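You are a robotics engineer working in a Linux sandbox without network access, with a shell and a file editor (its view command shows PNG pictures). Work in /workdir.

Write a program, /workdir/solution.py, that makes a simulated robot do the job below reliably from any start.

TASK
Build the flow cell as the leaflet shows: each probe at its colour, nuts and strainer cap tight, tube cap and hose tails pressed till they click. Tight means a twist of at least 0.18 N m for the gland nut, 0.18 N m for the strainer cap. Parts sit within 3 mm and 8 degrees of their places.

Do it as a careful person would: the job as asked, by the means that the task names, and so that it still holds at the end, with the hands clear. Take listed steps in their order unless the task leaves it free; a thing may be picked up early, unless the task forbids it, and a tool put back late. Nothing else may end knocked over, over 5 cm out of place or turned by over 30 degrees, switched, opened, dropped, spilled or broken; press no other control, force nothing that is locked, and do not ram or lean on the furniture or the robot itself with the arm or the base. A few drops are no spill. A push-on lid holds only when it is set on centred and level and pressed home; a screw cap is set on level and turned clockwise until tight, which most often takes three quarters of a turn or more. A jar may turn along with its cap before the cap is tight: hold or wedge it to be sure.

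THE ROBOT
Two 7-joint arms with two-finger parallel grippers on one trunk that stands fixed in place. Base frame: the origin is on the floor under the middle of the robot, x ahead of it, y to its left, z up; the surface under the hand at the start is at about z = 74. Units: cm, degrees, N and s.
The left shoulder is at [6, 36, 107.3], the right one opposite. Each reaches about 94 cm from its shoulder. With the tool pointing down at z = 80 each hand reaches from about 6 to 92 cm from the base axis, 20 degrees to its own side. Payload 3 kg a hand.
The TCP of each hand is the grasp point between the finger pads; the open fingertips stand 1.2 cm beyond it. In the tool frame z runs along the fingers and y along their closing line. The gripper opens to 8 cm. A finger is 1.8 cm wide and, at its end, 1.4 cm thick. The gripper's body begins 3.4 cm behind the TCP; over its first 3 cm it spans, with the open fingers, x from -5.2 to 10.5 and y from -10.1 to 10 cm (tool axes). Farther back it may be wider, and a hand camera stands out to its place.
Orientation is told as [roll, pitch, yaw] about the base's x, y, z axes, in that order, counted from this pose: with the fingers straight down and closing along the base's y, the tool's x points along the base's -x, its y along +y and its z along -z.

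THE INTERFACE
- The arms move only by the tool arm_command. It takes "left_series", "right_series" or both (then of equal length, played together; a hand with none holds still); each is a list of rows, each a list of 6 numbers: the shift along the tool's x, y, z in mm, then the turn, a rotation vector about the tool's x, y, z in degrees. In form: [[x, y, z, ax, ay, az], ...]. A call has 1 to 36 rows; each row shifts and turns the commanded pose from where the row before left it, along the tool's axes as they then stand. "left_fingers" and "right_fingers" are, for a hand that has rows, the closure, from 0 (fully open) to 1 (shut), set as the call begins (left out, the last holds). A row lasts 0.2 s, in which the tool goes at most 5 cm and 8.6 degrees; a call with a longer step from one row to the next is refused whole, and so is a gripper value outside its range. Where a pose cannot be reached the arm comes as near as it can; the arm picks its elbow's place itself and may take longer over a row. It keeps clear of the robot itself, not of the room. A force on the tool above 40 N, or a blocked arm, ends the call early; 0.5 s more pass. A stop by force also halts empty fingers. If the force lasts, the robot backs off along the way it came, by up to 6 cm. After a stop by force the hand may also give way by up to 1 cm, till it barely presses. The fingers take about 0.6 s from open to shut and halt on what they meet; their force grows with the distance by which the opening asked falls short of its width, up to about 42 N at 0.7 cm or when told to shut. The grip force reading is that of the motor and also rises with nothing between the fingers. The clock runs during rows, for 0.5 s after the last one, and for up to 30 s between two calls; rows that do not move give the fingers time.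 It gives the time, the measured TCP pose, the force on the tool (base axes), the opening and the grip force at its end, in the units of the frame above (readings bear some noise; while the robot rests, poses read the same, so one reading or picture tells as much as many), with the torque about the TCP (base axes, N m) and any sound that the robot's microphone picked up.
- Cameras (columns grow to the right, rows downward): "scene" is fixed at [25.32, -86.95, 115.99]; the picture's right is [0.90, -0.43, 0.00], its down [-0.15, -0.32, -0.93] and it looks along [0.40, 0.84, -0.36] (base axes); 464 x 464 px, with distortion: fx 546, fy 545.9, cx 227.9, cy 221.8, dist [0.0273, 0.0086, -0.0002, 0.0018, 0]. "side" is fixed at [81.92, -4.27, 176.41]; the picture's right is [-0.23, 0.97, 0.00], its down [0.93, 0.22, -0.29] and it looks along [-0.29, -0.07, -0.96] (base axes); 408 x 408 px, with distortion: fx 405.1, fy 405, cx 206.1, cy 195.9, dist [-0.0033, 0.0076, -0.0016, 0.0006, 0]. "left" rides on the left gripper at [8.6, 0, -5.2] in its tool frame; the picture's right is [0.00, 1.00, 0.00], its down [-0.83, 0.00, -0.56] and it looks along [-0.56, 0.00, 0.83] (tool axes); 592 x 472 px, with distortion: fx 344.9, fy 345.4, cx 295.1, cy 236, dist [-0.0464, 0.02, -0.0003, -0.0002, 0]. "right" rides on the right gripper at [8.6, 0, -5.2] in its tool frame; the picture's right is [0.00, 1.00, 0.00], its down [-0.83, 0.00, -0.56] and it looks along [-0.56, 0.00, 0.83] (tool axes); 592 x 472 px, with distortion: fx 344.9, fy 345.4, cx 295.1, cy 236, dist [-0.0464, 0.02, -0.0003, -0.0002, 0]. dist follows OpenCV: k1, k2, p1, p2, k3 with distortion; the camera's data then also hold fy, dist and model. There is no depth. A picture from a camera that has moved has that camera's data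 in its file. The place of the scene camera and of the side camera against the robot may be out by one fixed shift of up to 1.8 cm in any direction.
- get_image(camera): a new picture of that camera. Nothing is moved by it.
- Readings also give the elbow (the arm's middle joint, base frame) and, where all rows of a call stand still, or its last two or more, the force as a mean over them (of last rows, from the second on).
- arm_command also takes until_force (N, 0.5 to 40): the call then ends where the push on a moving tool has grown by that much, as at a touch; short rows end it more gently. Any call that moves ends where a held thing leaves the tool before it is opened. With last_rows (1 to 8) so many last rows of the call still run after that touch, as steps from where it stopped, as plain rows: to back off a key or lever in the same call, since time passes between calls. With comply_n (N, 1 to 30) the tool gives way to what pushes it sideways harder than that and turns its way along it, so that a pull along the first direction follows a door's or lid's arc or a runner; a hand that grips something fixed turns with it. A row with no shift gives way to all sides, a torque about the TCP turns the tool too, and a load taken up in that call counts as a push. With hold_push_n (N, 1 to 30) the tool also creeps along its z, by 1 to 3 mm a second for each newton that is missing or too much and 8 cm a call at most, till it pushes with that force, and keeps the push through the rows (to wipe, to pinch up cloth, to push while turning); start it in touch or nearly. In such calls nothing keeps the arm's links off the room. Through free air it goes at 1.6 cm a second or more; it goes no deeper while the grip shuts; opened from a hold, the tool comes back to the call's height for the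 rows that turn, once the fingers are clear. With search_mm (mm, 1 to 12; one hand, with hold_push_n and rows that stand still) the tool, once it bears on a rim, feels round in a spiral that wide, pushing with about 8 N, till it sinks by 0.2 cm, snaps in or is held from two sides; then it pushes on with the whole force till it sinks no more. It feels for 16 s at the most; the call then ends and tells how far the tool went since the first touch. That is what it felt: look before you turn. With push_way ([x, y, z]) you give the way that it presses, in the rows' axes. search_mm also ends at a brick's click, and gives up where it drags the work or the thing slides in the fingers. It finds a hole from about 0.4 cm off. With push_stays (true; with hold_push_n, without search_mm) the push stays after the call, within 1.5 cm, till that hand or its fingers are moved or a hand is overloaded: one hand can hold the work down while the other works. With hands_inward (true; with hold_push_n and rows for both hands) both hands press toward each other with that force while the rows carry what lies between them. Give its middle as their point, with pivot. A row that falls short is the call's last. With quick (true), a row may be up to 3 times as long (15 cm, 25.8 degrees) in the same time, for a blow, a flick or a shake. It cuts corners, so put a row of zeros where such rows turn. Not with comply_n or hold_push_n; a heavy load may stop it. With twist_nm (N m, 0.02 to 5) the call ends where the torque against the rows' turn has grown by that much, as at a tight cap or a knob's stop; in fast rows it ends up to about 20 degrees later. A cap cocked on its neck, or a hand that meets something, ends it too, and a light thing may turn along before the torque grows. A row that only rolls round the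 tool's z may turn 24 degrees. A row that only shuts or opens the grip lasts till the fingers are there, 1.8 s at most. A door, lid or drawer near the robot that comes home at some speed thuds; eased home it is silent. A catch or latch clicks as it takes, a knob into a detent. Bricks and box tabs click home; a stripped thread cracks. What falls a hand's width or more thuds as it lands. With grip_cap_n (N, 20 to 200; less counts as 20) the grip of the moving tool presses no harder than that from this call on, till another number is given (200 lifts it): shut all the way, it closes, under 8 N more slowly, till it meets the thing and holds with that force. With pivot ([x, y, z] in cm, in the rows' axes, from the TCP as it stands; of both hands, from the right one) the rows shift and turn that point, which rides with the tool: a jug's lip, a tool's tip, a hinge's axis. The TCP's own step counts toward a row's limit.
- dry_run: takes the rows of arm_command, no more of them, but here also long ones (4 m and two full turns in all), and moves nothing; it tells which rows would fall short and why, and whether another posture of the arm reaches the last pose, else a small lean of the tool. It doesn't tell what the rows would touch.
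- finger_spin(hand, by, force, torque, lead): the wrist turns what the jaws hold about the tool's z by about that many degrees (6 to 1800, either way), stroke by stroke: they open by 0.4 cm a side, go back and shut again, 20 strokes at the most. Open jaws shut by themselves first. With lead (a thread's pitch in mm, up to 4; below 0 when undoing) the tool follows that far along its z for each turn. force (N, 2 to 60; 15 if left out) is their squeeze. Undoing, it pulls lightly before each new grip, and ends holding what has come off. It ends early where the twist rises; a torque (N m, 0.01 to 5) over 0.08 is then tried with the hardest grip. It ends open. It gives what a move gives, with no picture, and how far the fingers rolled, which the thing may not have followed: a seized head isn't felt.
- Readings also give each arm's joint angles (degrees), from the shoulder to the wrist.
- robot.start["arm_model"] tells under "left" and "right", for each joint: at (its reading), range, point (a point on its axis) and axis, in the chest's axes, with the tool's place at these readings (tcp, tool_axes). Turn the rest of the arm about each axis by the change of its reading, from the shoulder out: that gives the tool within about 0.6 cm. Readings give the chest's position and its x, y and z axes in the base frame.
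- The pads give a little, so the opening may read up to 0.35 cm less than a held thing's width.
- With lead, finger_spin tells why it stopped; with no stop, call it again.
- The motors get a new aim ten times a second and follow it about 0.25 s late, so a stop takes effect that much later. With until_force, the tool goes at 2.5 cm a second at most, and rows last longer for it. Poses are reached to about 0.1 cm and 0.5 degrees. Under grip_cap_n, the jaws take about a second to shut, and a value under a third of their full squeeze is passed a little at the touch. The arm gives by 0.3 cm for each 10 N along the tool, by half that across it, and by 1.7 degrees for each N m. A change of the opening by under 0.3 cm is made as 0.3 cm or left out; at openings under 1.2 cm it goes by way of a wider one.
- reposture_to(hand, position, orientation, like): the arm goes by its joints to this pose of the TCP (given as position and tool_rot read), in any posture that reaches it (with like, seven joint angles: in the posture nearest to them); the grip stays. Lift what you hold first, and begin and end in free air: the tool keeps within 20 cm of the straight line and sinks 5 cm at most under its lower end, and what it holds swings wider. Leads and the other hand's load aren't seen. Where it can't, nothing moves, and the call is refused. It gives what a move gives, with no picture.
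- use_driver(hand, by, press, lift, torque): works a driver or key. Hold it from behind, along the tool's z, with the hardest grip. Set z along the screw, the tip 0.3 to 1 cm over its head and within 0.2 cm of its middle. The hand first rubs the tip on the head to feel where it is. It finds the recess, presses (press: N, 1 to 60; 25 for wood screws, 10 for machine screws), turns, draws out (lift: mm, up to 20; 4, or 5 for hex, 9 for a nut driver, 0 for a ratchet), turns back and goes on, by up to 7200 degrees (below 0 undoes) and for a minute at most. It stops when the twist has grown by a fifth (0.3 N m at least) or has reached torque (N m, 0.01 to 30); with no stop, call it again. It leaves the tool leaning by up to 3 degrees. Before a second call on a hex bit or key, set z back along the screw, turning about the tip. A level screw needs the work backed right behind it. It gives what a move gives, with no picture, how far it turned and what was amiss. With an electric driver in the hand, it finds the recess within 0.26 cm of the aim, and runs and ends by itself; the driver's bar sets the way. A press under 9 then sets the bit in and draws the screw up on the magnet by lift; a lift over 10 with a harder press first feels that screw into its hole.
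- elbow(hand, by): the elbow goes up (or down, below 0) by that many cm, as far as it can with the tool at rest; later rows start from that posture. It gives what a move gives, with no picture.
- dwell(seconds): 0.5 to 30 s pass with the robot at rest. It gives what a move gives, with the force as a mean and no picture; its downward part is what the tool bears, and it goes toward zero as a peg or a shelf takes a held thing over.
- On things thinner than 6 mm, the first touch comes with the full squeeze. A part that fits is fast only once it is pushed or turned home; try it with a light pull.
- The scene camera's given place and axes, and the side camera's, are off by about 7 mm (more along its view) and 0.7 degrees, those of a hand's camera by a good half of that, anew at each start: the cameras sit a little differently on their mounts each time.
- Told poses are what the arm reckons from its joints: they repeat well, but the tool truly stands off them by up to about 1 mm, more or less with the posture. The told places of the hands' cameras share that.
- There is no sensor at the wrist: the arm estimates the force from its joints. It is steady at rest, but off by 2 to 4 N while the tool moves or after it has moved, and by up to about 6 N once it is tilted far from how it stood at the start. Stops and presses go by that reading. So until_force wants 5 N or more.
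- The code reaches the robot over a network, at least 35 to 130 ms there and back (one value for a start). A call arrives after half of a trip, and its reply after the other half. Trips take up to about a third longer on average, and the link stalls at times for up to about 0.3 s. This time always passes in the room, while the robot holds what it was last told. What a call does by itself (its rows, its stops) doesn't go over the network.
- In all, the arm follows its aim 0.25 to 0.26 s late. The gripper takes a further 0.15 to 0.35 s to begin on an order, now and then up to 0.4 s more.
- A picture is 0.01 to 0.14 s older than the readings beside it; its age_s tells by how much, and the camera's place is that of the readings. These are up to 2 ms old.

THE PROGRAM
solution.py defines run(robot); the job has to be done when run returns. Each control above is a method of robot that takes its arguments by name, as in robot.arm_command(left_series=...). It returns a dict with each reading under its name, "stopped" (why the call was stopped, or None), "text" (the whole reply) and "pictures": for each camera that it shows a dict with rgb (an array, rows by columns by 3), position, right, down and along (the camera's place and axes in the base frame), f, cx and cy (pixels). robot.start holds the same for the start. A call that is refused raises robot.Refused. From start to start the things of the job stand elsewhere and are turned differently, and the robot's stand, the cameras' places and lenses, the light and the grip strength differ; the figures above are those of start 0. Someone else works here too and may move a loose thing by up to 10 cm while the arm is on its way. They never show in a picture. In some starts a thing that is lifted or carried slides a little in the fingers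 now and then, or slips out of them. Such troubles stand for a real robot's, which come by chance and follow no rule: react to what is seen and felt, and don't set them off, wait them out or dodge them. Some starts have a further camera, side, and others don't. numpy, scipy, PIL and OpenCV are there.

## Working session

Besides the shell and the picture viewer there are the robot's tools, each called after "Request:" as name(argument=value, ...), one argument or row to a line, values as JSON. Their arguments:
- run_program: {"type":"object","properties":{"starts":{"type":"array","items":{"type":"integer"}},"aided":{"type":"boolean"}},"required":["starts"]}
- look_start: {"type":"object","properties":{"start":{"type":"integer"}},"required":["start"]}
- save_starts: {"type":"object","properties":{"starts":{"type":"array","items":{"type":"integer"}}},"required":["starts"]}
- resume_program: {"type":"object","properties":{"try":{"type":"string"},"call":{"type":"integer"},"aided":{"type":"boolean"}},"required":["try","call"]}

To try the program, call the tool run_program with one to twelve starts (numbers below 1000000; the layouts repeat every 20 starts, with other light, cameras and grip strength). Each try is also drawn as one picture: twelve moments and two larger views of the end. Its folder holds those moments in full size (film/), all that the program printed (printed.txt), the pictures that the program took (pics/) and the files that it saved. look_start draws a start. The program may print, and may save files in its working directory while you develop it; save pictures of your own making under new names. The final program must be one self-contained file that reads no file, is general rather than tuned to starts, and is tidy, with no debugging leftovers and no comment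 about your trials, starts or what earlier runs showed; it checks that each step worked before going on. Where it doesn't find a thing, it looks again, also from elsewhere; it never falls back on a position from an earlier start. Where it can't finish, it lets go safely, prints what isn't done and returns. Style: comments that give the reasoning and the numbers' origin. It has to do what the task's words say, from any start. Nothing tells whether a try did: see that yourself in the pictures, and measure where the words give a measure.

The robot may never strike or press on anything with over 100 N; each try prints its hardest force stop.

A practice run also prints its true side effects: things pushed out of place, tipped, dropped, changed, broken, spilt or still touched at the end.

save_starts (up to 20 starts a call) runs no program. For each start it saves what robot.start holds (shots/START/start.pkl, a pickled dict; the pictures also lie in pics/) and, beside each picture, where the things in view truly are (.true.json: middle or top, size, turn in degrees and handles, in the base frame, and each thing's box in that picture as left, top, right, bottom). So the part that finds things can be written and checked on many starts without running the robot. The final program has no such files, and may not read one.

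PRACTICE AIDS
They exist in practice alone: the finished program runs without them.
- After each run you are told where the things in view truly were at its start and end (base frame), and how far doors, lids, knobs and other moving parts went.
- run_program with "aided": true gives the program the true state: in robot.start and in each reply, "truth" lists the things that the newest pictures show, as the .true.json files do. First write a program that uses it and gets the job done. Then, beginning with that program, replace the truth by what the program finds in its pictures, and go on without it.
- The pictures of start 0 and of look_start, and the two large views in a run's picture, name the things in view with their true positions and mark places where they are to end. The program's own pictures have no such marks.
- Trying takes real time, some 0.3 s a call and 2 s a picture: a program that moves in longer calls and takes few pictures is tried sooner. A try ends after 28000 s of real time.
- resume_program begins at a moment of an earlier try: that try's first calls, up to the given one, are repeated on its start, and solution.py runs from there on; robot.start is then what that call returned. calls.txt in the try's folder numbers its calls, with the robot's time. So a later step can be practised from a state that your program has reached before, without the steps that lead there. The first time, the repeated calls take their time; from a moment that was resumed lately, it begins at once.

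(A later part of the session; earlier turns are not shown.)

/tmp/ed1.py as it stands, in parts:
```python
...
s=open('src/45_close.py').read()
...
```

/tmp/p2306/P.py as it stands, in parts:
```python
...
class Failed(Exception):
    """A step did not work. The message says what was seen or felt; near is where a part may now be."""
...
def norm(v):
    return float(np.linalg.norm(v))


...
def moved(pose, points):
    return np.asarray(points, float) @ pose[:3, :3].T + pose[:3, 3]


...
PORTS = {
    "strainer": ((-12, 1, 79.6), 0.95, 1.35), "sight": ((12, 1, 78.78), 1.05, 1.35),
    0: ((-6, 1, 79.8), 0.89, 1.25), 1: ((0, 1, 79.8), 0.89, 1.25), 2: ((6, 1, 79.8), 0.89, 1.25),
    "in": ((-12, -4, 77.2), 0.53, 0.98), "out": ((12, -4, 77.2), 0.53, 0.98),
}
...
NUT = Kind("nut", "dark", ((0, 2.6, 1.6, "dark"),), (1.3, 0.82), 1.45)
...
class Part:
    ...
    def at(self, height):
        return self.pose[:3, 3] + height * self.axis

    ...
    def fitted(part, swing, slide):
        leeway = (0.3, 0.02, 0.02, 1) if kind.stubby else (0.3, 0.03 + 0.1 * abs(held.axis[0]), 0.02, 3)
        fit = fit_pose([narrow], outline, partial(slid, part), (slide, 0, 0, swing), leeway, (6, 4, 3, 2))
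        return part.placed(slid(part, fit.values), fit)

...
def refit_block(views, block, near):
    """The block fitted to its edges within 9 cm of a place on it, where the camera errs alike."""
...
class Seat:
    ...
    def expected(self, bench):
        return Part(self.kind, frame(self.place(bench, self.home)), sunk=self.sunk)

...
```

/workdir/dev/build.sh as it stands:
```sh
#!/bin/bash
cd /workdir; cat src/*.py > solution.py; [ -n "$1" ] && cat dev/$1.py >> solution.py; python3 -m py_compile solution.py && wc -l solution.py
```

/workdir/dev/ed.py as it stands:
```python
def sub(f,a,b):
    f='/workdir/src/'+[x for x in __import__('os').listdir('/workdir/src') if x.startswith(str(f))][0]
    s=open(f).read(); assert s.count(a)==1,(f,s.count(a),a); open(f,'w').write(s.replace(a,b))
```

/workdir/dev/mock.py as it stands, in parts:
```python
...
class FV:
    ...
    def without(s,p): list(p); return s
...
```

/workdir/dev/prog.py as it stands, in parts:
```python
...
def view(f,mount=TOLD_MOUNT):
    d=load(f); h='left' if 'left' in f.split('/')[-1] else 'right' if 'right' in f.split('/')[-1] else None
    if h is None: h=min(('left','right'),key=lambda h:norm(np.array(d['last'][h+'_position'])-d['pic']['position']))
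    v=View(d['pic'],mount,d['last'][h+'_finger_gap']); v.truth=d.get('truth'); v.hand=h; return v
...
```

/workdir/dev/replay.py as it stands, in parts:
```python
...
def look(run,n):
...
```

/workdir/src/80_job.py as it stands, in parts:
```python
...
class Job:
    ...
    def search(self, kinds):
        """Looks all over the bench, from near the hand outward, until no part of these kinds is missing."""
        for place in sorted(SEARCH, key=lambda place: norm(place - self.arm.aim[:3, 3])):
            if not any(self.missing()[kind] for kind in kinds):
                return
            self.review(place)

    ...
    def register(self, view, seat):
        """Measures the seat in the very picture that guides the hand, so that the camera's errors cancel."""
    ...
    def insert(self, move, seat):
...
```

```bash
cd /workdir && cat src/70_plan.py; cat dev/hook.py; cat dev/mock.py
```

```text
# ---------------------------------------------------------------- planning

@dataclass(eq=False)
class Seat:
    """Where a part belongs. The heights are those of its foot."""
    kind: Kind
    port: object
    entry: float              # it meets the opening
    let_go: float             # it rests by itself
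    home: float               # it is tight or has clicked
    sunk: float = -1.0        # so much of it is then hidden
    mate: "Seat" = None       # the part that it goes on or into
    finish: str = ""          # "turn" or "click"
    visited: bool = False     # a part was lowered here, and nobody has looked since
    felt: bool = False        # a part was felt to go in
    done: bool = False

    def __str__(self):
        port = f"probe port {self.port + 1}" if isinstance(self.port, int) else f"the {self.port} port"
        return f"the {self.kind.name} at {port}"

    def place(self, bench, height):
        """The point at this height on the line along which the part goes in."""
        if mate := bench.fitted.get(self.mate):
            return mate.at((height - mate.at(0)[2]) / mate.axis[2])
        return np.append(moved(bench.block, PORTS[self.port][0])[:2], height)

    def expected(self, bench):
        return Part(self.kind, frame(self.place(bench, self.home)), sunk=self.sunk)

    def settled(self, part):
        """The height of a part that is down is known better than a picture can tell it."""
        return part.placed(raised(part.pose, self.home - part.at(0)[2]))


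def leaflet_steps(colours):
    """The seats in the leaflet's order; colours are those of the three probe ports' labels."""
    seals = [Seat(SEAL, port, 79.8, 79.1, 79.1, 0.75) for port in range(3)]
    probes = [Seat(PROBES[colours[seal.port]], seal.port, 80.7, 76.45, 76.45, 4.25, seal) for seal in seals]
    probes.sort(key=lambda seat: KINDS.index(seat.kind))
    # A nut is let go 0.3 above its thread: any lower, and the palm would meet the probe.
    nuts = [Seat(NUT, probe.port, 85.35, 79.6, 78.9, mate=probe, finish="turn") for probe in probes]
    screen = Seat(SCREEN, "strainer", 79.6, 75.8, 75.8, 3.85)
    tube = Seat(TUBE, "sight", 78.78, 75.8, 75.8, 3.05)
    return [*seals, *probes, *nuts,
            screen, Seat(CAP, "strainer", 81.2, 78.93, 78.45, mate=screen, finish="turn"),
            tube, Seat(FLOAT, "sight", 85.4, 84.75, 78.4, mate=tube),
            Seat(LID, "sight", 85.4, 84.7, 84.45, mate=tube, finish="click"),
            *(Seat(TAIL, port, 77.2, 76.15, 76.0, 1.2, finish="click") for port in ("in", "out"))]


@dataclass
class Move:
    """A pose in which a hand takes a part or lets it go; the cost includes what has to follow."""
    cost: float = np.inf
    arm: Arm = None
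    tool: np.ndarray = None
    gap: float = 0.0          # how wide the fingers stand open there
    held: Part = None
    part: Part = None


# A plain grasp in free space costs about 1; each further step makes a mishap likelier.
HANDOVER, PUT_STANDING, PUT_LYING, PUT_INVERTED, PUT_ANYHOW = 7, 7, 20, 30, 45
YAWS = tuple(range(-180, 180, 15))
LEANS = (0, -12, 12, -24, 24)
# Low over the bench the camera (at -27) or the box opposite it (at 48) comes down to the fingertips.
LOW_LEANS = (-27, 48)
HAND_SPAN = 15     # things farther than this from a part are clear of the hand that takes it
MEETING = np.array([61, 0, 99])     # where the hands meet; their cameras then clear the cell


def cheapest(*moves):
    return min(moves, key=lambda move: move.cost, default=Move())


def crowding(clearance):
    return clearance ** -2 if clearance > 0.35 else np.inf


def best_pose(arm, tools, width, prisms, bound=np.inf, asides=(0,)):
    """The cheapest of these poses for fingers that open round something of this width."""
    best = Move(bound)
    for cost, tool in sorted(((arm.strain(tool), tool) for tool in tools), key=lambda pair: pair[0]):
        if cost + 0.5 >= best.cost:
            break
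        body = np.vstack([moved(tool, HAND_BODY), arm.posture(tool)[0] + WRIST_BALL])
        cost += crowding(room(body, (0.9, 0.35), prisms))
        # Something tall between the camera and the fingers spoils the pictures.
        sight = np.linspace(moved(tool, 1.2 * Z), moved(tool, TOLD_MOUNT[:3, 3]), 10)[3:] + 1.5 * Z
        cost += 4 * max(0, 1 - room(sight, (1.0, 0.8), prisms))
        for aside, spare in [(aside, 1.2) for aside in asides] + [(0, 0.7)]:
            if cost + 0.25 < best.cost:
                pose, gap = tool @ frame(aside * Y), round(width + spare, 1) if width else 0.0
                total = cost + crowding(room(moved(pose, finger_points(gap)), (0.3, 0.03), prisms))
                best = cheapest(best, Move(total, arm, pose, gap))
    return best if best.arm else Move()


def hold(kind, angle, height, depth):
    """A part in the tool frame that is upright when the hand leans by this angle.

    At this height on it, its axis crosses the tool's, depth beyond the TCP.
    """
    axis = turn(Y, -angle) @ -Z
    return Part(kind, along(depth * Z - height * axis, axis))


def top_hold(kind, angle, tips):
    """A hold from above, with the fingers' lowest corner at this height on the part."""
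    return hold(kind, angle, tips + overhang(angle) - 0.5 * np.cos(np.radians(angle)), 0.5)


def hold_angle(held):
    """The lean at which a held part is upright; one held by its ends counts as lying."""
    return 90.0 if endwise(held) else float(np.degrees(np.arctan2(held.axis[0], -held.axis[2])))


def hold_cost(held):
    """A short contact is unsure, and so is one with a collar just beside the pads."""
    width, touched = contact(held)
    return 0.3 / touched ** 2 if touched > 0.34 and contact(held, 0.2)[0] == width else np.inf


def both_ways(part):
    return (part, part.reversed()) if part.kind.alike else (part,)


def carrying(held, height, point, yaw, lean):
    """The tool pose that brings this height on a held part to a point."""
    axes = tool_axes(yaw, lean)
    return frame(point - axes @ held.at(height), axes)


def grasps(part, floor):
    """The ways of taking a part: (cost, hold, yaws, lean). A lift keeps the tips off low things."""
    kind = part.kind

    def depth(height, lean, lift):
        centre = part.at(height)[2]
        tips = max(floor + 0.15, centre - 0.9) + lift
        return (tips + overhang(lean) - centre) / np.cos(np.radians(lean))

    for lift in (0, 0.35, 0.7):
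        if not part.lying:
            for lean in (*LEANS, 36, LOW_LEANS[1]):
                held = (top_hold(kind, lean, kind.tips + lift) if part.upright
                        else top_hold(kind, lean, 0.6 * kind.length + lift).reversed())
                yield 2 * lift + abs(lean) / 20, held, YAWS, lean
            continue
        # A stubby part is best taken aslant, so that it can be stood up; any other crosswise.
        heights = (kind.length / 2 + spaced(0, 0.7, 0.35) if kind.stubby
                   else (kind.across, 1, kind.length - 1))
        for angle, height in product((*range(-138, -41, 12), 63, *range(78, 139, 12)), heights):
            lean = angle - np.sign(angle) * angle_between(part.axis, Z)
            if LOW_LEANS[0] - 4 < lean < LOW_LEANS[1] + 4:
                held = hold(kind, angle, height, depth(height, lean, lift))
                cost = 2 * lift + abs(lean) / 40 + (not kind.stubby and height != kind.across)
                # Pads that meet it askew turn it square as they close.
                for askew in (0, -12, 12, -24, 24):
                    yield cost + abs(askew) / 4, held, [bearing(part.axis) + 180 * (angle > 0) + askew], lean
        # Where a wall leaves no room beside it, it can be moved by its ends.
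        for lean, way, askew in product(LEANS, (Y, -Y), (0, -12, 12)) if kind.length < 6 and lift < 0.5 else ():
            held = Part(kind, along(depth(kind.length / 2, lean, lift) * Z - kind.length / 2 * way, way))
            yield 4 * lift + abs(lean) / 20 + abs(askew) / 4, held, [bearing(part.axis) - 90 * way[1] + askew], lean


def rests(held):
    """The ways of putting a held part down: (cost, lean, its tilt when it has come to rest).

    It may be let go tilted by 0.6 of the angle at which it would tip over the other way.
    """
    if endwise(held):
        return [(PUT_LYING, 0, 90)]
    kind, ways = held.kind, []
    tipping = np.degrees(np.arctan2(kind.drums[0][2], kind.length / 2))
    inverted = PUT_STANDING if kind.alike else PUT_INVERTED if kind.stubby else np.inf
    for tilt, cost in ((0, PUT_STANDING), (90, PUT_LYING), (-90, PUT_LYING), (180, inverted)):
        exact = wrapped(hold_angle(held) - tilt)
        lean = float(np.clip(exact, *LOW_LEANS))
        limit = min(30, 0.6 * (90 - tipping if tilt % 180 else tipping))
        lowest = (held.skin() @ tool_axes(0, lean)[2]).min()
        if cost < np.inf and abs(exact - lean) <= limit and lowest < 0.5 - overhang(lean):
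            ways.append((cost + 2 * abs(exact - lean) / limit, lean, tilt))
    return sorted(ways) or [(PUT_ANYHOW, 0, np.copysign(90, hold_angle(held)))]


def meeting_pose(arm, spread):
    """The hands meet in a V of this angle, cameras outside; under 87 degrees they would touch."""
    return frame(MEETING, tool_axes(-90 * arm.side, -spread / 2))


class Planner:
    """Finds the next move for a seat's part; with no seat, for a part that is only in the way."""

    def __init__(self, arms, bench, seat=None):
        self.arms, self.bench, self.seat, self.prisms = arms, bench, seat, bench.obstacles()
        self.onward_costs = {}

    def seating(self, arm, held, yaws=YAWS):
        """Into its seat; a part that is held too low is let go some way short of it."""
        seat, best = self.seat, Move()
        held = min(both_ways(held), key=lambda part: abs(hold_angle(part)))
        lean = hold_angle(held)
        for short in (0, 0.2, 0.4, 0.6) if abs(lean) < 32 else ():
            cost = 6 * short + abs(lean) / 20
            foot = seat.place(self.bench, seat.let_go + short * (seat.entry - seat.let_go))
            if cost + 0.5 < best.cost:
                tools = [carrying(held, 0, foot, yaw, lean) for yaw in yaws]
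                move = best_pose(arm, tools, contact(held)[0], self.prisms, best.cost - cost)
                best = cheapest(best, replace(move, cost=move.cost + cost, held=held))
        return best

    def taking(self, giver, held):
        """Over to the other hand, which takes the part by its top, clear of the giver's fingers."""
        taker, = (arm for arm in self.arms if arm is not giver)
        best = Move()
        for part, angle in product(both_ways(held), LEANS):
            spread = (-hold_angle(part) - angle) % 360
            if not 87 <= spread <= 185 or endwise(part):
                continue
            giving, taking = meeting_pose(giver, spread), meeting_pose(taker, spread)
            for lift in spaced(0, 1, 0.125):
                new = top_hold(held.kind, angle, held.kind.tips + lift)
                tool = carrying(new, 0, moved(giving, part.at(0)), *yaw_and_lean(taking))
                fingers = moved(inverse(tool) @ giving, finger_points(2.0))
                if fingers[abs(fingers[:, 0]) < 1.3, 2].min(initial=9) > 1.2 + 0.3:
                    cost = HANDOVER + hold_cost(new)
                    if cost + 1 < best.cost:
                        cost += self.seating(taker, new).cost
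                        best = cheapest(best, Move(cost, taker, tool, contact(new)[0] + 1.4, new, part))
                    break
        return best

    def onward_cost(self, arm, held):
        """The cost of going on from this hold, by whichever way."""
        key = arm, held.pose[:3, 2:].round(1).tobytes()
        if key not in self.onward_costs:
            self.onward_costs[key] = self.onward(arm, held).cost
        return self.onward_costs[key]

    def onward(self, arm, held):
        """The seating or the handover that comes next, or a move with no arm to put the part down."""
        best = Move(rests(held)[0][0] + 4)
        if self.seat:
            best = cheapest(best, self.seating(arm, held))
        if self.seat and best.cost > HANDOVER:
            best = cheapest(best, self.taking(arm, held))
        return best

    def fetching(self, parts, arms, yaws=None):
        """The best grasp of any of these parts."""
        best = Move()
        for part in (way for part in parts for way in (both_ways(part) if part.lying else [part])):
            prisms = np.vstack([self.prisms, np.float32(part_prisms(part))])
            ways = sorted(grasps(part, self.bench.floor_at(part.middle)), key=lambda way: way[0])
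            for (cost, held, free_yaws, lean), arm in product(ways, arms):
                cost += hold_cost(held)
                least = cost + (HANDOVER if part.lying else 1)
                if least + 0.5 >= best.cost:
                    continue
                height = (0.5 * Z - held.at(0)) @ held.axis
                tools = [carrying(held, height, part.at(height), yaw, lean)
                         for yaw in (yaws if yaws and not part.lying else free_yaws)]
                move = best_pose(arm, tools, contact(held)[0], prisms, best.cost - least, (0, -0.35, 0.35))
                if move.arm:
                    cost += move.cost + self.onward_cost(arm, held)
                    best = cheapest(best, replace(move, cost=cost, held=held, part=part))
        return best

    def blockers(self, parts):
        """The loose parts round these, which cannot be taken; first those whose going would help."""
        def distance(other):
            return min(norm((other.middle - part.middle)[:2]) for part in parts)

        def cost_without(other):
            bench = replace(self.bench, loose=[part for part in self.bench.loose if part is not other])
            cost = Planner(self.arms, bench, self.seat).fetching(parts, self.arms).cost
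            return min(cost, 2 * PUT_ANYHOW) + distance(other) - other.middle[2]

        return sorted((other for other in self.bench.loose if other not in parts and distance(other) < HAND_SPAN),
                      key=cost_without)

    def shut_in(self, seats):
        """The loose parts for later seats that could hardly be taken once this seat is filled."""
        fitted = {**self.bench.fitted, self.seat: self.seat.expected(self.bench)}
        for part in self.bench.loose:
            if part.kind is not self.seat.kind and norm((part.middle - fitted[self.seat].middle)[:2]) < HAND_SPAN:
                seat = next(seat for seat in seats if seat.kind is part.kind and not seat.done)
                later = Planner(self.arms, replace(self.bench, loose=[part], fitted=fitted), seat)
                if later.fetching([part], self.arms).cost > PUT_LYING + 4:
                    yield part

    def free_spots(self, count):
        """Places on the table or in a tray that are far from everything, and from each other."""
        spots = grid(spaced(48, 72, 3), spaced(-45, 45, 3), [0])
        spots[:, 2] = [self.bench.floor_at(spot) for spot in spots]
< truncated lines 298-328 >
....unwrapped_yaw(tools[run[-1]])
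                worth = (high - low) / (4 + np.mean([costs[k] for k in run])) if free and high - low > 35 else 0
                best = max(best, (worth, arm, low, high), key=lambda entry: entry[0])
        return best[1:]

    def pressing(self):
        """Shut fingertips on top of the seat's part; a leaning hand touches with their lower edge."""
        top = self.seat.place(self.bench, self.bench.fitted[self.seat].at(self.seat.kind.length)[2] + 0.1)
        best = Move()
        for arm, lean in product(self.arms, LEANS):
            touch = np.array([-0.9 * np.sign(lean), 0, 1.2])
            tools = [frame(top - tool_axes(yaw, lean) @ touch, tool_axes(yaw, lean)) for yaw in YAWS]
            move = best_pose(arm, tools, 0, self.prisms, best.cost - abs(lean) / 8)
            best = cheapest(best, replace(move, cost=move.cost + abs(lean) / 8))
        return best

    def viewpoints(self, point, distance, count, leans):
        """An arm, and poses from which its camera sees a point from different sides."""
        def outlook(arm):
            tools = [viewpoint(point, distance, yaw, lean) for yaw in YAWS for lean in leans]
            costs = np.array([arm.strain(arm.lifted(tool, self.prisms)) for tool in tools])
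            sides = np.array([tool[:3, 1] for tool in tools])
            picked = peaks(-costs, sides, count, 1.2)     # a chord of 1.2 is some 75 degrees
            return sum(costs[picked]) + 10 * (count - len(picked)), arm, [tools[k] for k in picked]

        _, arm, tools = min(map(outlook, self.arms), key=lambda entry: entry[0])
        return arm, [arm.lifted(tool, self.prisms) for tool in sorted(tools, key=arm.unwrapped_yaw)]




# ---- dev hook (not part of the final program)
import pickle as _pk, traceback as _tb, time as _tm
np.set_printoptions(precision=2, suppress=True, linewidth=200)
_S = dict(n=0, t=0.0, job=None, truth=None)
def _log(*a):
    with open('log.txt', 'a') as f: print(f"{_S['n']:4d} {_S['t']:6.1f}", *a, file=f)
def _pp(p): return None if p is None else (p.kind.name, p.pose, p.sunk)
def _d(x):
    if isinstance(x, Part): return f"<{x.kind.name} {x.at(0)} ax{x.axis}" + (f" sh{x.fit.share:.2f}>" if x.fit else ">")
    if isinstance(x, Move): return f"[{x.cost:.1f} {x.arm.name} {x.tool[:3,3]} {yaw_and_lean(x.tool).round()} gap{x.gap:.1f}]" if x.arm else f"[{x.cost:.1f}]"
    if isinstance(x, Fit): return f"fit{x.values} sh{x.share:.2f}"
    if isinstance(x, Arm): return x.name
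    if isinstance(x, (list, tuple)): return ' '.join(_d(y) for y in x)
    if isinstance(x, np.ndarray): return f"{x[:3,3]}" if x.shape == (4, 4) else str(x) if x.size < 5 else ''
    if isinstance(x, float): return f"{x:.2f}"
    return str(x) if isinstance(x, (Seat, int, str, type(None))) else ''
class _Proxy:
    def __init__(s, r): s._r = r; s.start = r.start; s.Refused = r.Refused
    def __getattr__(s, name):
        def call(**k):
            o = getattr(s._r, name)(**k); _S['n'] += 1; _S['t'] = o.get('time_s', _S['t']); j = _S['job']
            if name == 'get_image':
                h = k['camera']; a = [a for a in j.arms if a.name == h][0]; b = j.bench
                _pk.dump(dict(pic={q: v for q, v in o['pictures'][h].items() if q != 'rgb'}, hand=h, gap=a.gap, mount=a.mount, offset=a.offset, held=_pp(a.held), truth=o.get('truth'),
                              block=b.block, leaflet=b.leaflet, trays=b.trays, loose=[_pp(p) for p in b.loose], fitted={j.seats.index(q): _pp(p) for q, p in b.fitted.items()}), open(f"look{_S['n']:04d}.pk", 'wb'))
                _log('  look', h, a.pose[:3, 3])
            elif name == 'arm_command':
                h = 'left' if 'left_series' in k else 'right'
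                x = {q: v for q, v in k.items() if 'series' not in q and q != 'push_way'}
                _log('   ', h[0], len(k[h + '_series']), x or '', np.array(o[h + '_position']), np.array(o[h + '_tool_rot']), 'F', np.array(o[h + '_ft_force']), 'T', o[h + '_ft_torque'][2], 'g', o[h + '_finger_gap'], o[h + '_finger_force'], o.get('heard') or '', (o['stopped'] or '')[:110], 'OUT-OF-REACH' * ('out of reach' in o['text']))
            else: _log('   ', name)
            return o
        return call
def _wrap(owner, name, before):
    f = owner[name] if isinstance(owner, dict) else getattr(owner, name)
    def g(*a, **k):
        if before: _log('>>', name, _d(a[1:]))
        try: r = f(*a, **k)
        except Failed as e:
            if before: _log('!!', name, e)
            raise
        if not before: _log('  =', name, _d(r))
        return r
    owner.__setitem__(name, g) if isinstance(owner, dict) else setattr(owner, name, g)
for _n in 'relocate refit_held refit_block find_in_port find_parts calibrate find_block find_tray find_leaflet label_colours'.split(): _wrap(globals(), _n, False)
for _n in 'survey review search inspect fetch put_down hand_over insert press_home tighten find_block_again'.split(): _wrap(Job, _n, True)
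for _n in 'lower'.split(): _wrap(Arm, _n, False)
_init = Job.__init__
def _init2(s, r): _init(s, r); _S['job'] = s
Job.__init__ = _init2
_run = run
def run(robot):
    try: _run(_Proxy(robot))
    finally: print(f"sim {_S['t']:.0f}s calls {_S['n']} cpu {_tm.process_time():.0f}s")
_adv = Job.advance
def _adv2(s, seat):
    if _S['t'] > 1500: raise Lost('dev time limit')
    return _adv(s, seat)
Job.advance = _adv2
"""kinematic mock with patched vision: python3 dev/mock.py 20 30 [fault rate] [seed] [v]"""
from prog import *
import io,contextlib,traceback
PP={**load('dev/parts20.pkl'),**load('dev/parts30.pkl')}; K={k.name:k for k in KINDS}
RATE=float(sys.argv[3]) if len(sys.argv)>3 else 0; SEED=int(sys.argv[4]) if len(sys.argv)>4 else 0; VERB=len(sys.argv)>5
class FV:
    def __init__(s,pic,mount,gap,offset=0.): s.tool=shifted(pic['tool'],offset); s.set_mount(mount); s.hand=pic['hand']
    def set_mount(s,m): s.pose=s.tool@m; s.eye=s.pose[:3,3]
    def without(s,p): list(p); return s
    def sees(s,pts):
        c=moved(inverse(s.pose),pts); return (c[:,2]>1)&(abs(c[:,0])<.84*c[:,2])&(abs(c[:,1])<.67*c[:,2])
class World:
    class Refused(Exception): pass
    def __init__(w,s):
        w.rng=np.random.default_rng(s+1000*SEED); w.B=bench_of(s); w.B.loose=[Part(K[n],p) for n,p in PP[s]]; w.seats=leaflet_steps(['blue','yellow','red'])
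        st=start(s); w.T={h:Arm(None,h,st).pose for h in SIDE}; w.gap={h:8. for h in SIDE}; w.held={h:None for h in SIDE}; w.t=0; w.force={h:np.zeros(3) for h in SIDE}
        w.turned=Counter(); w.clicked=set(); w.log=[]; w.pics=0; w.joints={h:HOME_JOINTS for h in SIDE}; w.start=w.reply(None); w.sink=0
    def reply(w,stopped,**k):
        o=dict(stopped=stopped,text=str(stopped),time_s=w.t,**k)
        for h in SIDE:
            o[h+'_position']=w.T[h][:3,3]+w.rng.normal(0,.01,3); o[h+'_tool_rot']=Rotation.from_matrix(w.T[h][:3,:3]@FINGERS_DOWN).as_euler('xyz',degrees=True)
            o[h+'_finger_gap']=w.gap[h]; o[h+'_ft_force']=w.force[h]+w.rng.normal(0,.5,3); o[h+'_joint angles']=w.joints[h]
        return o
    def get_image(w,camera): w.pics+=1; return dict(pictures={camera:dict(tool=w.T[camera].copy(),hand=camera)})
    def seat_under(w,p):
        if p.kind.alike and p.axis[2]<0: p=p.reversed()
        for q in w.seats:
            if q.kind is p.kind and q not in w.B.fitted and norm((q.place(w.B,80)-p.at(0))[:2])<.3 and p.axis[2]>.98 and (not q.mate or q.mate in w.B.fitted): return q,p
        return None,p
    def land(w,p,spread):
        q,p=w.seat_under(p)
        if q and (p.at(0)[2]<q.entry or q in w.clicked):
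            w.B.fitted[q]=Part(p.kind,frame(q.place(w.B,q.home if p.kind is FLOAT or q in w.clicked else 79.33 if p.kind is NUT else q.let_go))); return
        k=p.kind; tip=np.degrees(np.arctan2(k.drums[0][2],k.length/2))
        for i in range(200):
            m=p.middle+w.rng.normal(0,spread+i*.05,3); ax=p.axis if spread<.5 else unit(w.rng.normal(0,1,3))
            ax=Z if angle_between(ax,Z)<tip else -Z if k.stubby and angle_between(ax,-Z)<tip else unit(ax*(1,1,0))
            if k.alike and ax[2]<0: ax=Z
            m[2]=w.B.floor_at(m)+(k.length/2 if ax[2] else k.radius); n=Part(k,along(m-k.length/2*ax,ax))
            if m[0]>44 and room(n.skin()+.03*Z,(1,1),w.B.obstacles())>0.005: break
        w.B.loose.append(n)
    def fingers(w,h,g):
        if g>w.gap[h]+.1 and w.held[h]:
            p=w.held[h]; w.held[h]=None
            if isinstance(p,Part) and not any(w.held.values()): w.land(p.carried(w.T[h]),.03)
        if w.held[h]: return
        if g<w.gap[h]:
            o=[x for x in SIDE if x!=h][0]
            for tag,p in [(p,p) for p in w.B.loose]+list(w.B.fitted.items())[::-1]+([(None,w.held[o].carried(w.T[o]))] if isinstance(w.held[o],Part) else []):
                q=p.carried(inverse(w.T[h])); hh=np.clip((.5*Z-q.at(0))@q.axis,0,q.kind.length)
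                if endwise(q): hh=q.kind.length/2
                if abs(q.at(hh)[1])>w.gap[h]/2 or norm(q.at(hh)[::2])>2: continue
                ax=Y*np.sign(q.axis[1]) if endwise(q) else unit(q.axis*(1,0,1)); q=q.placed(along(q.at(hh)*(1,0,1)-hh*ax,ax))
                if contact(q)[1]>0 and contact(q)[0]>g:
                    w.gap[h]=contact(q)[0]-.05
                    if isinstance(tag,Seat): w.held[h]=tag
                    else:
                        w.held[h]=q
                        if tag: w.B.loose.remove(tag)
                    return
        w.gap[h]=g
    def arm_command(w,**k):
        h='left' if 'left_series' in k else 'right'; rows=k[h+'_series']; heard={}; assert 1<=len(rows)<=36; stop=None
        for r in rows:
            if norm(r[:3])>50 or norm(r[3:])>(24 if norm(r[3:5])<1e-9 else 8.6): raise w.Refused('long row')
        if h+'_fingers' in k: w.fingers(h,8*(1-k[h+'_fingers']))
        if 'search_mm' in k: w.T[h]=raised(w.T[h],-.3); w.t+=4; w.free=True; return w.reply('sank')
        rim=w.rng.random()<.3+RATE
        for r in rows:
            w.t+=.2; old=w.T[h]; new=old@frame(np.array(r[:3])/10,turn(r[3:])); p=w.held[h]
            if isinstance(p,Seat):
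                w.turned[p]+=r[5]; w.B.fitted[p]=Part(p.kind,frame(p.place(w.B,p.home+.43*max(0,1-w.turned[p]/1000))))
                if w.turned[p]>1000: w.T[h]=new; stop='torque'; break
            floor=None; q=None
            if isinstance(p,Part):
                q,n=w.seat_under(p.carried(new)); o=p.carried(old); low=n.skin()[:,2].min()
                floor=(q.home if q in w.clicked or q.kind is FLOAT else 79.33 if q.kind is NUT else q.let_go) if q else w.B.floor_at(n.middle)
                if q and rim and 'until_force' in k and o.skin()[:,2].min()>q.entry-.05 and q.kind not in PROBES.values(): floor=q.entry
            elif w.gap[h]<.3:
                low=moved(new,finger_points(0.))[:,2].min()
                for s,f in w.B.fitted.items():
                    if s.finish=='click' and norm((f.middle-new[:3,3])[:2])<1.5: q,floor=s,f.at(f.kind.length)[2]
            w.force[h]=np.zeros(3)
            if floor is not None and low<floor-1e-3:
                new=raised(new,floor-low)
                if 'until_force' in k: w.T[h]=new; stop='force'; w.sink=0; break
                w.sink+=floor-low; w.force[h]=Z*33*w.sink
                if q and q.finish=='click' and w.sink>.65 and w.rng.random()>3*RATE and q not in w.clicked:
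                    w.clicked.add(q); heard=dict(heard='snap'); w.force[h]*=0
                    if q in w.B.fitted: w.B.fitted[q]=q.expected(w.B)
            w.T[h]=new
            if new[2,3]<92 or new[0,3]>66:
                c=room(moved(new,np.vstack([HAND_BODY,finger_points(round(w.gap[h]+.1,1))])),(1,1),w.B.obstacles())
                if c==0 and not p and w.gap[h]>.3:
                    w.log.append(f'HIT {h}{new[:3,3].round(0)}' if 'until_force' not in k else 'touch'); w.T[h]=old; stop='blocked'; break
            if Arm(None,h,w.start).posture(new)[1]>72: w.log.append(f'REACH{new[:3,3].round(0)}')
            if isinstance(p,Part) and norm(r[:3])>15 and sum(map(bool,w.held.values()))==1 and w.rng.random()<RATE/12:
                if w.rng.random()<.5: w.held[h]=None; w.gap[h]=0; w.land(p.carried(new),3); w.log.append('slip:'+p.kind.name); stop='left the tool'; break
                n=p.carried(frame(-new[2,:3]*w.rng.uniform(.1,.5)*(1,0,1)))
                if contact(n)[1]>.2 and contact(n)[0]==contact(p)[0]: w.held[h]=n; w.log.append('slide')
            if not p and w.rng.random()<RATE/10 and r[2]>3:
                for n in w.B.loose:
                    if norm(n.middle-new[:3,3])<9: w.B.loose.remove(n); w.land(n,4 if n.lying else .49); w.log.append('moved:'+n.kind.name); break
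        w.t+=.6; return w.reply(stop,**heard)
def patch(w):
    F=lambda v=None:Fit(np.array(v if v is not None else []),90,100); xyy=lambda T:[*T[:2,3],bearing(T[:3,0])]
    seen=lambda vs,p:any(v.sees(p.middle[None])[0] for v in vs)
    noisy=lambda p:Part(p.kind,shifted(p.pose,w.rng.normal(0,.02,3)),F())
    P.View=FV; P.find_leaflet=lambda v:F(xyy(w.B.leaflet)); P.find_block=lambda v:F(xyy(w.B.block)); P.find_tray=lambda v,s:F(xyy(w.B.trays[s]))
    P.calibrate=lambda v,b:(TOLD_MOUNT,F([*xyy(w.B.block),0])); P.label_colours=lambda v,b:['blue','yellow','red']
    def find_parts(vs,want,b,known,on):
        want=Counter(want); o=[]
        for p in w.B.loose:
            if want[p.kind]>0 and seen(vs,p) and all(norm(p.middle-q.middle)>.7 for q in known) and w.rng.random()>RATE/2: o.append(noisy(p)); want[p.kind]-=1
        return o
    P.find_parts=find_parts
    P.relocate=lambda vs,p,f:next((noisy(q) for q in w.B.loose if q.kind is p.kind and seen(vs,q) and norm(q.middle-p.middle)<1.5 and w.rng.random()>RATE/3),None)
    def held(v,h):
        q=w.held[v.hand]; q=q if q.axis@h.axis>0 else q.reversed(); return Part(q.kind,shifted(q.pose,w.rng.normal(0,.02,3)*(1,0,1)),F())
    P.refit_held=held; P.refit=lambda vs,p,*a:p.placed(p.pose,F())
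    def block(vs,b,near):
        assert vs[0].sees(moved(b,[near]))[0],'port out of view'; return w.B.block,F()
    P.refit_block=block
    P.find_in_port=lambda vs,p,d:next((noisy(q) for q in w.B.fitted.values() if q.kind is p.kind and seen(vs,q) and norm((q.middle-p.middle)[:2])<1 and w.rng.random()>RATE),None)
for s in range(int(sys.argv[1]),int(sys.argv[2])):
    w=World(s); patch(w); t0=time.time(); buf=io.StringIO()
    try:
        with contextlib.redirect_stdout(buf): P.run(w)
    except Exception: print(traceback.format_exc()[-900:])
    out=buf.getvalue().strip().split('\n'); ok=len(w.B.fitted)==16 and len(w.clicked)==3 and sum(t>1000 for t in w.turned.values())==4
    print(s-20,'OK' if ok else f'BAD {[str(q) for q in w.seats if q not in w.B.fitted]} {len(w.clicked)} {[round(t) for t in w.turned.values()]}',f'sim {w.t:.0f}s cpu {time.time()-t0:.0f}s pics {w.pics} msgs {len(out)-1}',dict(Counter(w.log)),out[-1][:100],flush=True)
    if VERB or not ok or (RATE==0 and len(out)>1): print('   '+'\n   '.join(f'{n}x {l}' for l,n in Counter(out[:-1]).items()))
```

```bash
cd /workdir && sed -n 290,335p src/70_plan.py && cat dev/ed.py dev/two.sh && cat dev/t35.py && ls runs* 2>/dev/null | head; ls; nproc; free -g
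```

```text
                later = Planner(self.arms, replace(self.bench, loose=[part], fitted=fitted), seat)
                if later.fetching([part], self.arms).cost > PUT_LYING + 4:
                    yield part

    def free_spots(self, count):
        """Places on the table or in a tray that are far from everything, and from each other."""
        spots = grid(spaced(48, 72, 3), spaced(-45, 45, 3), [0])
        spots[:, 2] = [self.bench.floor_at(spot) for spot in spots]
        apart = np.where(self.prisms[:, -1] > spots[:, 2:] + 0.05, distances(spots, self.prisms), 10).min(1)
        scores = np.where((apart > 4) & (spots[:, 2] <= TRAY_FLOOR), np.minimum(apart, 10), -np.inf)
        return spots[peaks(scores - abs(spots[:, 1]) / 15, spots, count, 14)]

    def setting_down(self, arm, held):
        """Onto the bench, so that the next grasp of it is a good one."""
        kind, best = held.kind, Move()
        for (_, lean, tilt), spot in product(rests(held), self.free_spots(5)):
            lowest = ((np.vstack([held.skin(), finger_points(2.0) + 0.1 * Z]) - held.middle)
                      @ tool_axes(0, lean)[2]).min()
            for yaws in np.split(np.array(YAWS), 4 if tilt % 180 else 1):
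                tools = [carrying(held, kind.length / 2, spot - lowest * Z, yaw, lean) for yaw in yaws]
                move = best_pose(arm, tools, contact(held)[0], self.prisms, best.cost - 2)
                if move.arm:
                    axis = (unit(held.carried(move.tool).axis * (1, 1, 0) + 1e-6 * X) if tilt % 180
                            else -Z if tilt and not kind.alike else Z)
                    middle = spot + (kind.radius if tilt % 180 else kind.length / 2) * Z
                    part = Part(kind, along(middle - kind.length / 2 * axis, axis))
                    ahead = min(self.fetching([part], self.arms).cost, 2 * PUT_INVERTED)
                    best = cheapest(best, replace(move, cost=move.cost + ahead, held=held, part=part))
        return best

    def turning(self, height):
        """The arm and the range of yaws for the longest free stroke round the seat's axis."""
        place, best = self.seat.place(self.bench, height), (0, None, 0, 0)
        for arm in self.arms:
            tools = sorted((frame(place, tool_axes(yaw, 0)) for yaw in range(-180, 180, 10)), key=arm.unwrapped_yaw)
            costs = [best_pose(arm, [tool], 2 * self.seat.kind.radius - 0.1, self.prisms).cost for tool in tools]
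            for free, run in groupby(range(len(tools)), key=lambda k: costs[k] < 9):
                run = list(run)
                low, high = arm.unwrapped_yaw(tools[run[0]]), arm.unwrapped_yaw(tools[run[-1]])
                worth = (high - low) / (4 + np.mean([costs[k] for k in run])) if free and high - low > 35 else 0
                best = max(best, (worth, arm, low, high), key=lambda entry: entry[0])
        return best[1:]

    def pressing(self):
        """Shut fingertips on top of the seat's part; a leaning hand touches with their lower edge."""
        top = self.seat.place(self.bench, self.bench.fitted[self.seat].at(self.seat.kind.length)[2] + 0.1)
def sub(f,a,b):
    f='/workdir/src/'+[x for x in __import__('os').listdir('/workdir/src') if x.startswith(str(f))][0]
    s=open(f).read(); assert s.count(a)==1,(f,s.count(a),a); open(f,'w').write(s.replace(a,b))
#!/bin/bash
export OMP_NUM_THREADS=1 OPENBLAS_NUM_THREADS=1
python3 $1 20 30 "${@:2}" > /tmp/a.txt 2>&1 & python3 $1 30 40 "${@:2}" > /tmp/b.txt 2>&1; wait; cat /tmp/a.txt /tmp/b.txt
from replay import *
import re
for R in sorted(glob.glob('runs/014_*')):
    R=R[5:]; out=[]
    for l in open(f'runs/{R}/log.txt'):
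        if m:=re.search(r'>> (inspect|tighten) the nut at probe port (\d)',l): port=int(m[2])-1; on=True
        elif '>>' in l: on=False
        if (m:=re.match(r'\s*(\d+).*= find_in_port (.*)',l)) and on:
            v=look(R,int(m[1])); seat=[s for s in v.seats if s.kind is NUT and s.port==port][0]
            w=v.without([replace(v.bench.fitted[seat.mate],sunk=5.0)])
            a,b=(find_in_port([x],seat.expected(v.bench),1.0) for x in (v,w))
            out.append(' '.join('None' if q is None else f'{q.at(0)[2]:.2f}/{q.fit.share:.2f}' for q in (a,b)))
    if out: print(R,' | '.join(out))
ims=[];L=[]
for s,n in ((114,328),(108,314),(116,425),(114,324)):
    v=look(f'014_start{s}',n); v=v.without(list(v.bench.fitted.values())+([v.held.carried(v.tool)] if v.held else []))
    ims.append(draw(v,[(block_outline,v.bench.block)],1.3,1.2)); L.append(f'{s}:{n}')
sheet(ims,'a',2,L)
002_start0
003_start2
004_start1
004_start3
004_start5
004_start7
005_start4
006_start11
006_start17
006_start2
__pycache__
data
dev
pics
runs
shots
solution.py
src
src_014
start0
v
2
               total        used        free      shared  buff/cache   available
Mem:               3           0           3           0           0           3
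Swap:              0           0           0
```

```bash
cd /workdir && python3 - <<'EOF'
import sys; sys.path.insert(0,'dev')
from ed import sub
sub(80,'''        self.register(view, seat)
        if seat.kind is NUT:''','''        self.register(view.without([seat.expected(self.bench)]), seat)
        if seat.kind is NUT:''')
sub(70,'''    felt: bool = False        # a part was felt to go in
''','''    felt: bool = False        # a part was felt to go in
    turned: float = 0.0       # degrees by which it has been screwed on
''')
sub(80,'''        seat.felt = True
''','''        seat.felt, seat.turned = True, 0.0
''')
sub(80,'''        turned = stops = 0
        while True:''','''        stops, most = 0, seat.turned + 1800
        while True:''')
sub(80,'''24 if turned < 500 and not stops else 12''','''24 if seat.turned < 500 and not stops else 12''')
sub(80,'''            turned += stroke
''','''            seat.turned += stroke
''')
sub(80,'''            if stops == 2 or turned > 1800:''','''            if stops == 2 or seat.turned > most:''')
sub(80,'''0.15 if turned < 500 else 0.05''','''0.15 if seat.turned < 500 else 0.05''')
sub(80,'''        if part is None or part.at(0)[2] > seat.home + 0.25:
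            raise Failed(f"it is not seen to be down after {turned:.0f} degrees")
''','''        # The whole thread is only 0.45 long. After a firm stop past its second turn, the picture need
        # only show that the part is still on; otherwise it has to show that it is down.
        if part is None or part.at(0)[2] > seat.home + (0.4 if stops == 2 and seat.turned > 720 else 0.2):
            raise Failed(f"it is not seen to be down after {seat.turned:.0f} degrees")
''')
sub(80,'''ends after 1800 degrees: the thread is three turns long. The picture then has the last word.''','''ends after 1800 degrees: the thread is three turns long.''')
sub(80,'''    except Lost as reason:
        print(f"Stopping: {reason}.")''','''    except Exception as reason:     # whatever it is, the hands must still let go and stand back
        print(f"Stopping: {reason}.")''')
EOF
grep -n "spot_block\|P.calibrate" dev/mock.py; sed -i 's/P.calibrate=lambda v,b:/P.spot_block=lambda c:np.array(xyy(w.B.block)); P.calibrate=lambda v,b:/' dev/mock.py
awk 'length>120{print FILENAME": "FNR": "length}' src/*.py; time dev/two.sh dev/mock.py 0
```

```text
110:    P.calibrate=lambda v,b:(TOLD_MOUNT,F([*xyy(w.B.block),0])); P.label_colours=lambda v,b:['blue','yellow','red']
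0 OK sim 694s cpu 23s pics 107 msgs 0 {} The flow cell is built.
1 OK sim 714s cpu 20s pics 110 msgs 0 {} The flow cell is built.
2 OK sim 679s cpu 12s pics 107 msgs 0 {} The flow cell is built.
3 OK sim 694s cpu 13s pics 107 msgs 0 {} The flow cell is built.
4 OK sim 753s cpu 23s pics 115 msgs 0 {} The flow cell is built.
5 OK sim 686s cpu 13s pics 107 msgs 0 {} The flow cell is built.
6 OK sim 639s cpu 12s pics 103 msgs 0 {} The flow cell is built.
7 OK sim 657s cpu 14s pics 104 msgs 0 {} The flow cell is built.
8 OK sim 664s cpu 11s pics 107 msgs 0 {} The flow cell is built.
9 OK sim 675s cpu 10s pics 107 msgs 0 {} The flow cell is built.
10 OK sim 651s cpu 16s pics 105 msgs 0 {} The flow cell is built.
11 OK sim 696s cpu 15s pics 110 msgs 0 {} The flow cell is built.
12 OK sim 711s cpu 25s pics 111 msgs 0 {} The flow cell is built.
13 OK sim 691s cpu 13s pics 110 msgs 0 {} The flow cell is built.
14 OK sim 684s cpu 13s pics 106 msgs 0 {} The flow cell is built.
15 OK sim 681s cpu 30s pics 106 msgs 0 {} The flow cell is built.
16 OK sim 709s cpu 31s pics 110 msgs 0 {} The flow cell is built.
17 OK sim 682s cpu 15s pics 107 msgs 0 {} The flow cell is built.
18 OK sim 694s cpu 11s pics 107 msgs 0 {} The flow cell is built.
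19 OK sim 726s cpu 18s pics 109 msgs 0 {} The flow cell is built.
real	3m6.748s
user	5m28.936s
sys	0m6.224s
```

```bash
cd /workdir && cat dev/replay.py && cat dev/t34.py | head -40
```

```text
from prog import *
import json,glob,functools
from PIL import Image
KN={k.name:k for k in KINDS}
@functools.lru_cache(None)
def index(run):
    out=[]
    for f in sorted(glob.glob(f'/workdir/runs/{run}/pics/*.json')):
        if 'true' in f: continue
        j=json.load(open(f)); out.append((f[:-5]+'.png',np.array(j['position']),j))
    return out
def pp(t): return None if t is None else Part(KN[t[0]],t[1],None,t[2])
def look(run,n):
    d=load(f'/workdir/runs/{run}/look{n:04d}.pk'); pic=dict(d['pic'])
    ns=sorted(int(f[-7:-3]) for f in glob.glob(f'/workdir/runs/{run}/look*.pk'))
    I=[e for e in index(run) if not e[0].split('/')[-1].startswith('000')]
    e=I[ns.index(n)] if len(I)==len(ns) else min(I,key=lambda e:norm(e[1]-pic['position']))
    assert norm(e[1]-pic['position'])<.03
    pic['rgb']=np.array(Image.open(e[0]).convert('RGB'))
    v=View(pic,d['mount'],d['gap'],d['offset']); v.truth=d['truth']; v.hand=d['hand']; v.held=pp(d['held']); v.file=e[0]
    seats=leaflet_steps(['blue','yellow','red']); v.seats=seats
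    v.bench=Bench(d['block'],d['leaflet'],d['trays'],[pp(t) for t in d['loose']],{seats[k]:pp(t) for k,t in d['fitted'].items()})
    return v
def crop(v,point,half=70,scale=3,items=(),gain=1.2):
    im=draw(v,items,scale,gain,mask=False); c=(v.project(np.array([point]))[0]*scale).astype(int); h=int(half*scale)
    im=cv2.copyMakeBorder(im,h,h,h,h,cv2.BORDER_CONSTANT); c=np.clip(c,0,np.array(im.shape[1::-1])-2*h)
    return im[c[1]:c[1]+2*h,c[0]:c[0]+2*h].copy()
def sheet(ims,name,cols=4,labels=None):
    ims=[i.copy() for i in ims]
    for k,i in enumerate(ims):
        if labels: cv2.putText(i,str(labels[k]),(5,18),0,.55,(0,255,255),2)
    ims+=[0*ims[0]]*(-len(ims)%cols)
    cv2.imwrite(f'/workdir/v/{name}.png',np.vstack([np.hstack(ims[k:k+cols]) for k in range(0,len(ims),cols)]))
# overlay find_in_port for logged looks: RUNPREFIX s:n:seatindex
from replay import *
ims=[];L=[]
for a in sys.argv[2:]:
    s,n,k=a.split(':'); v=look(f'{sys.argv[1]}_start{s}',int(n)); seat=v.seats[int(k)]; e=seat.expected(v.bench)
    q=refit([v],e,(0.04,0.04,0.3,1.5,1.5),(6,4,3,2)); print(a,q.at(0),q.fit.share,q.fit.seen,looks_right(v,q))
    ims.append(crop(v,e.middle,80,3,[(q.outline,q.pose)],gain=1.8)); L.append(a)
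sheet(ims,'a',3,L)
```

```bash
cd /workdir && cat > dev/t36.py <<'EOF'
# registration share in inspect/tighten looks, with and without the expected part masked
from replay import *
import re
rows=[]
for R in sorted(glob.glob('runs/014_*')):
    R=R[5:]
    if not os.path.exists(f'runs/{R}/log.txt'): continue
    on=None
    for l in open(f'runs/{R}/log.txt'):
        if m:=re.search(r'>> (inspect|tighten) the (.*) at (?:probe port (\d)|the (\w+) port)',l): on=(m[2],int(m[3])-1 if m[3] else m[4])
        elif '>>' in l: on=None
        if (m:=re.match(r'\s*(\d+).*= find_in_port (.*)',l)) and on:
            v=look(R,int(m[1])); name,port=on
            seat=[s for s in v.seats if s.port==port and (s.kind.name==name or 'probe' in name and 'probe' in s.kind.name)][0]
            b=v.bench; w=v.without(b.fitted.values())
            f0=refit_block([w],b.block,PORTS[port][0]); f1=refit_block([w.without([seat.expected(b)])],b.block,PORTS[port][0])
            rows.append((name if 'probe' not in name else 'probe',f0[1].share,f1[1].share,f1[1].seen,norm(moved(f0[0],PORTS[port][0])-moved(f1[0],PORTS[port][0]))))
for n in sorted({r[0] for r in rows}):
    a=np.array([r[1:] for r in rows if r[0]==n]); print(n,len(a),'share0 min %.2f share1 min %.2f seen min %.0f diff max %.3f'%(a[:,0].min(),a[:,1].min(),a[:,2].min(),a[:,3].max()))
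EOF
sed -i '2a import os' dev/t36.py; cd /workdir && time python3 dev/t36.py
```

```text
float 8 share0 min 0.78 share1 min 0.78 seen min 236 diff max 0.000
nut 50 share0 min 0.67 share1 min 0.71 seen min 61 diff max 0.002
probe 24 share0 min 0.66 share1 min 0.72 seen min 82 diff max 0.003
screen 8 share0 min 0.44 share1 min 0.51 seen min 97 diff max 0.010
seal 24 share0 min 0.61 share1 min 0.70 seen min 129 diff max 0.017
sight tube 8 share0 min 0.56 share1 min 0.82 seen min 59 diff max 0.025
strainer cap 16 share0 min 0.61 share1 min 0.61 seen min 27 diff max 0.001
real	0m8.701s
user	0m8.893s
sys	0m0.295s
```

```bash
cd /workdir && dev/build.sh hook && rm -rf src_015 && cp -r src src_015
```

```text
2300 solution.py
```

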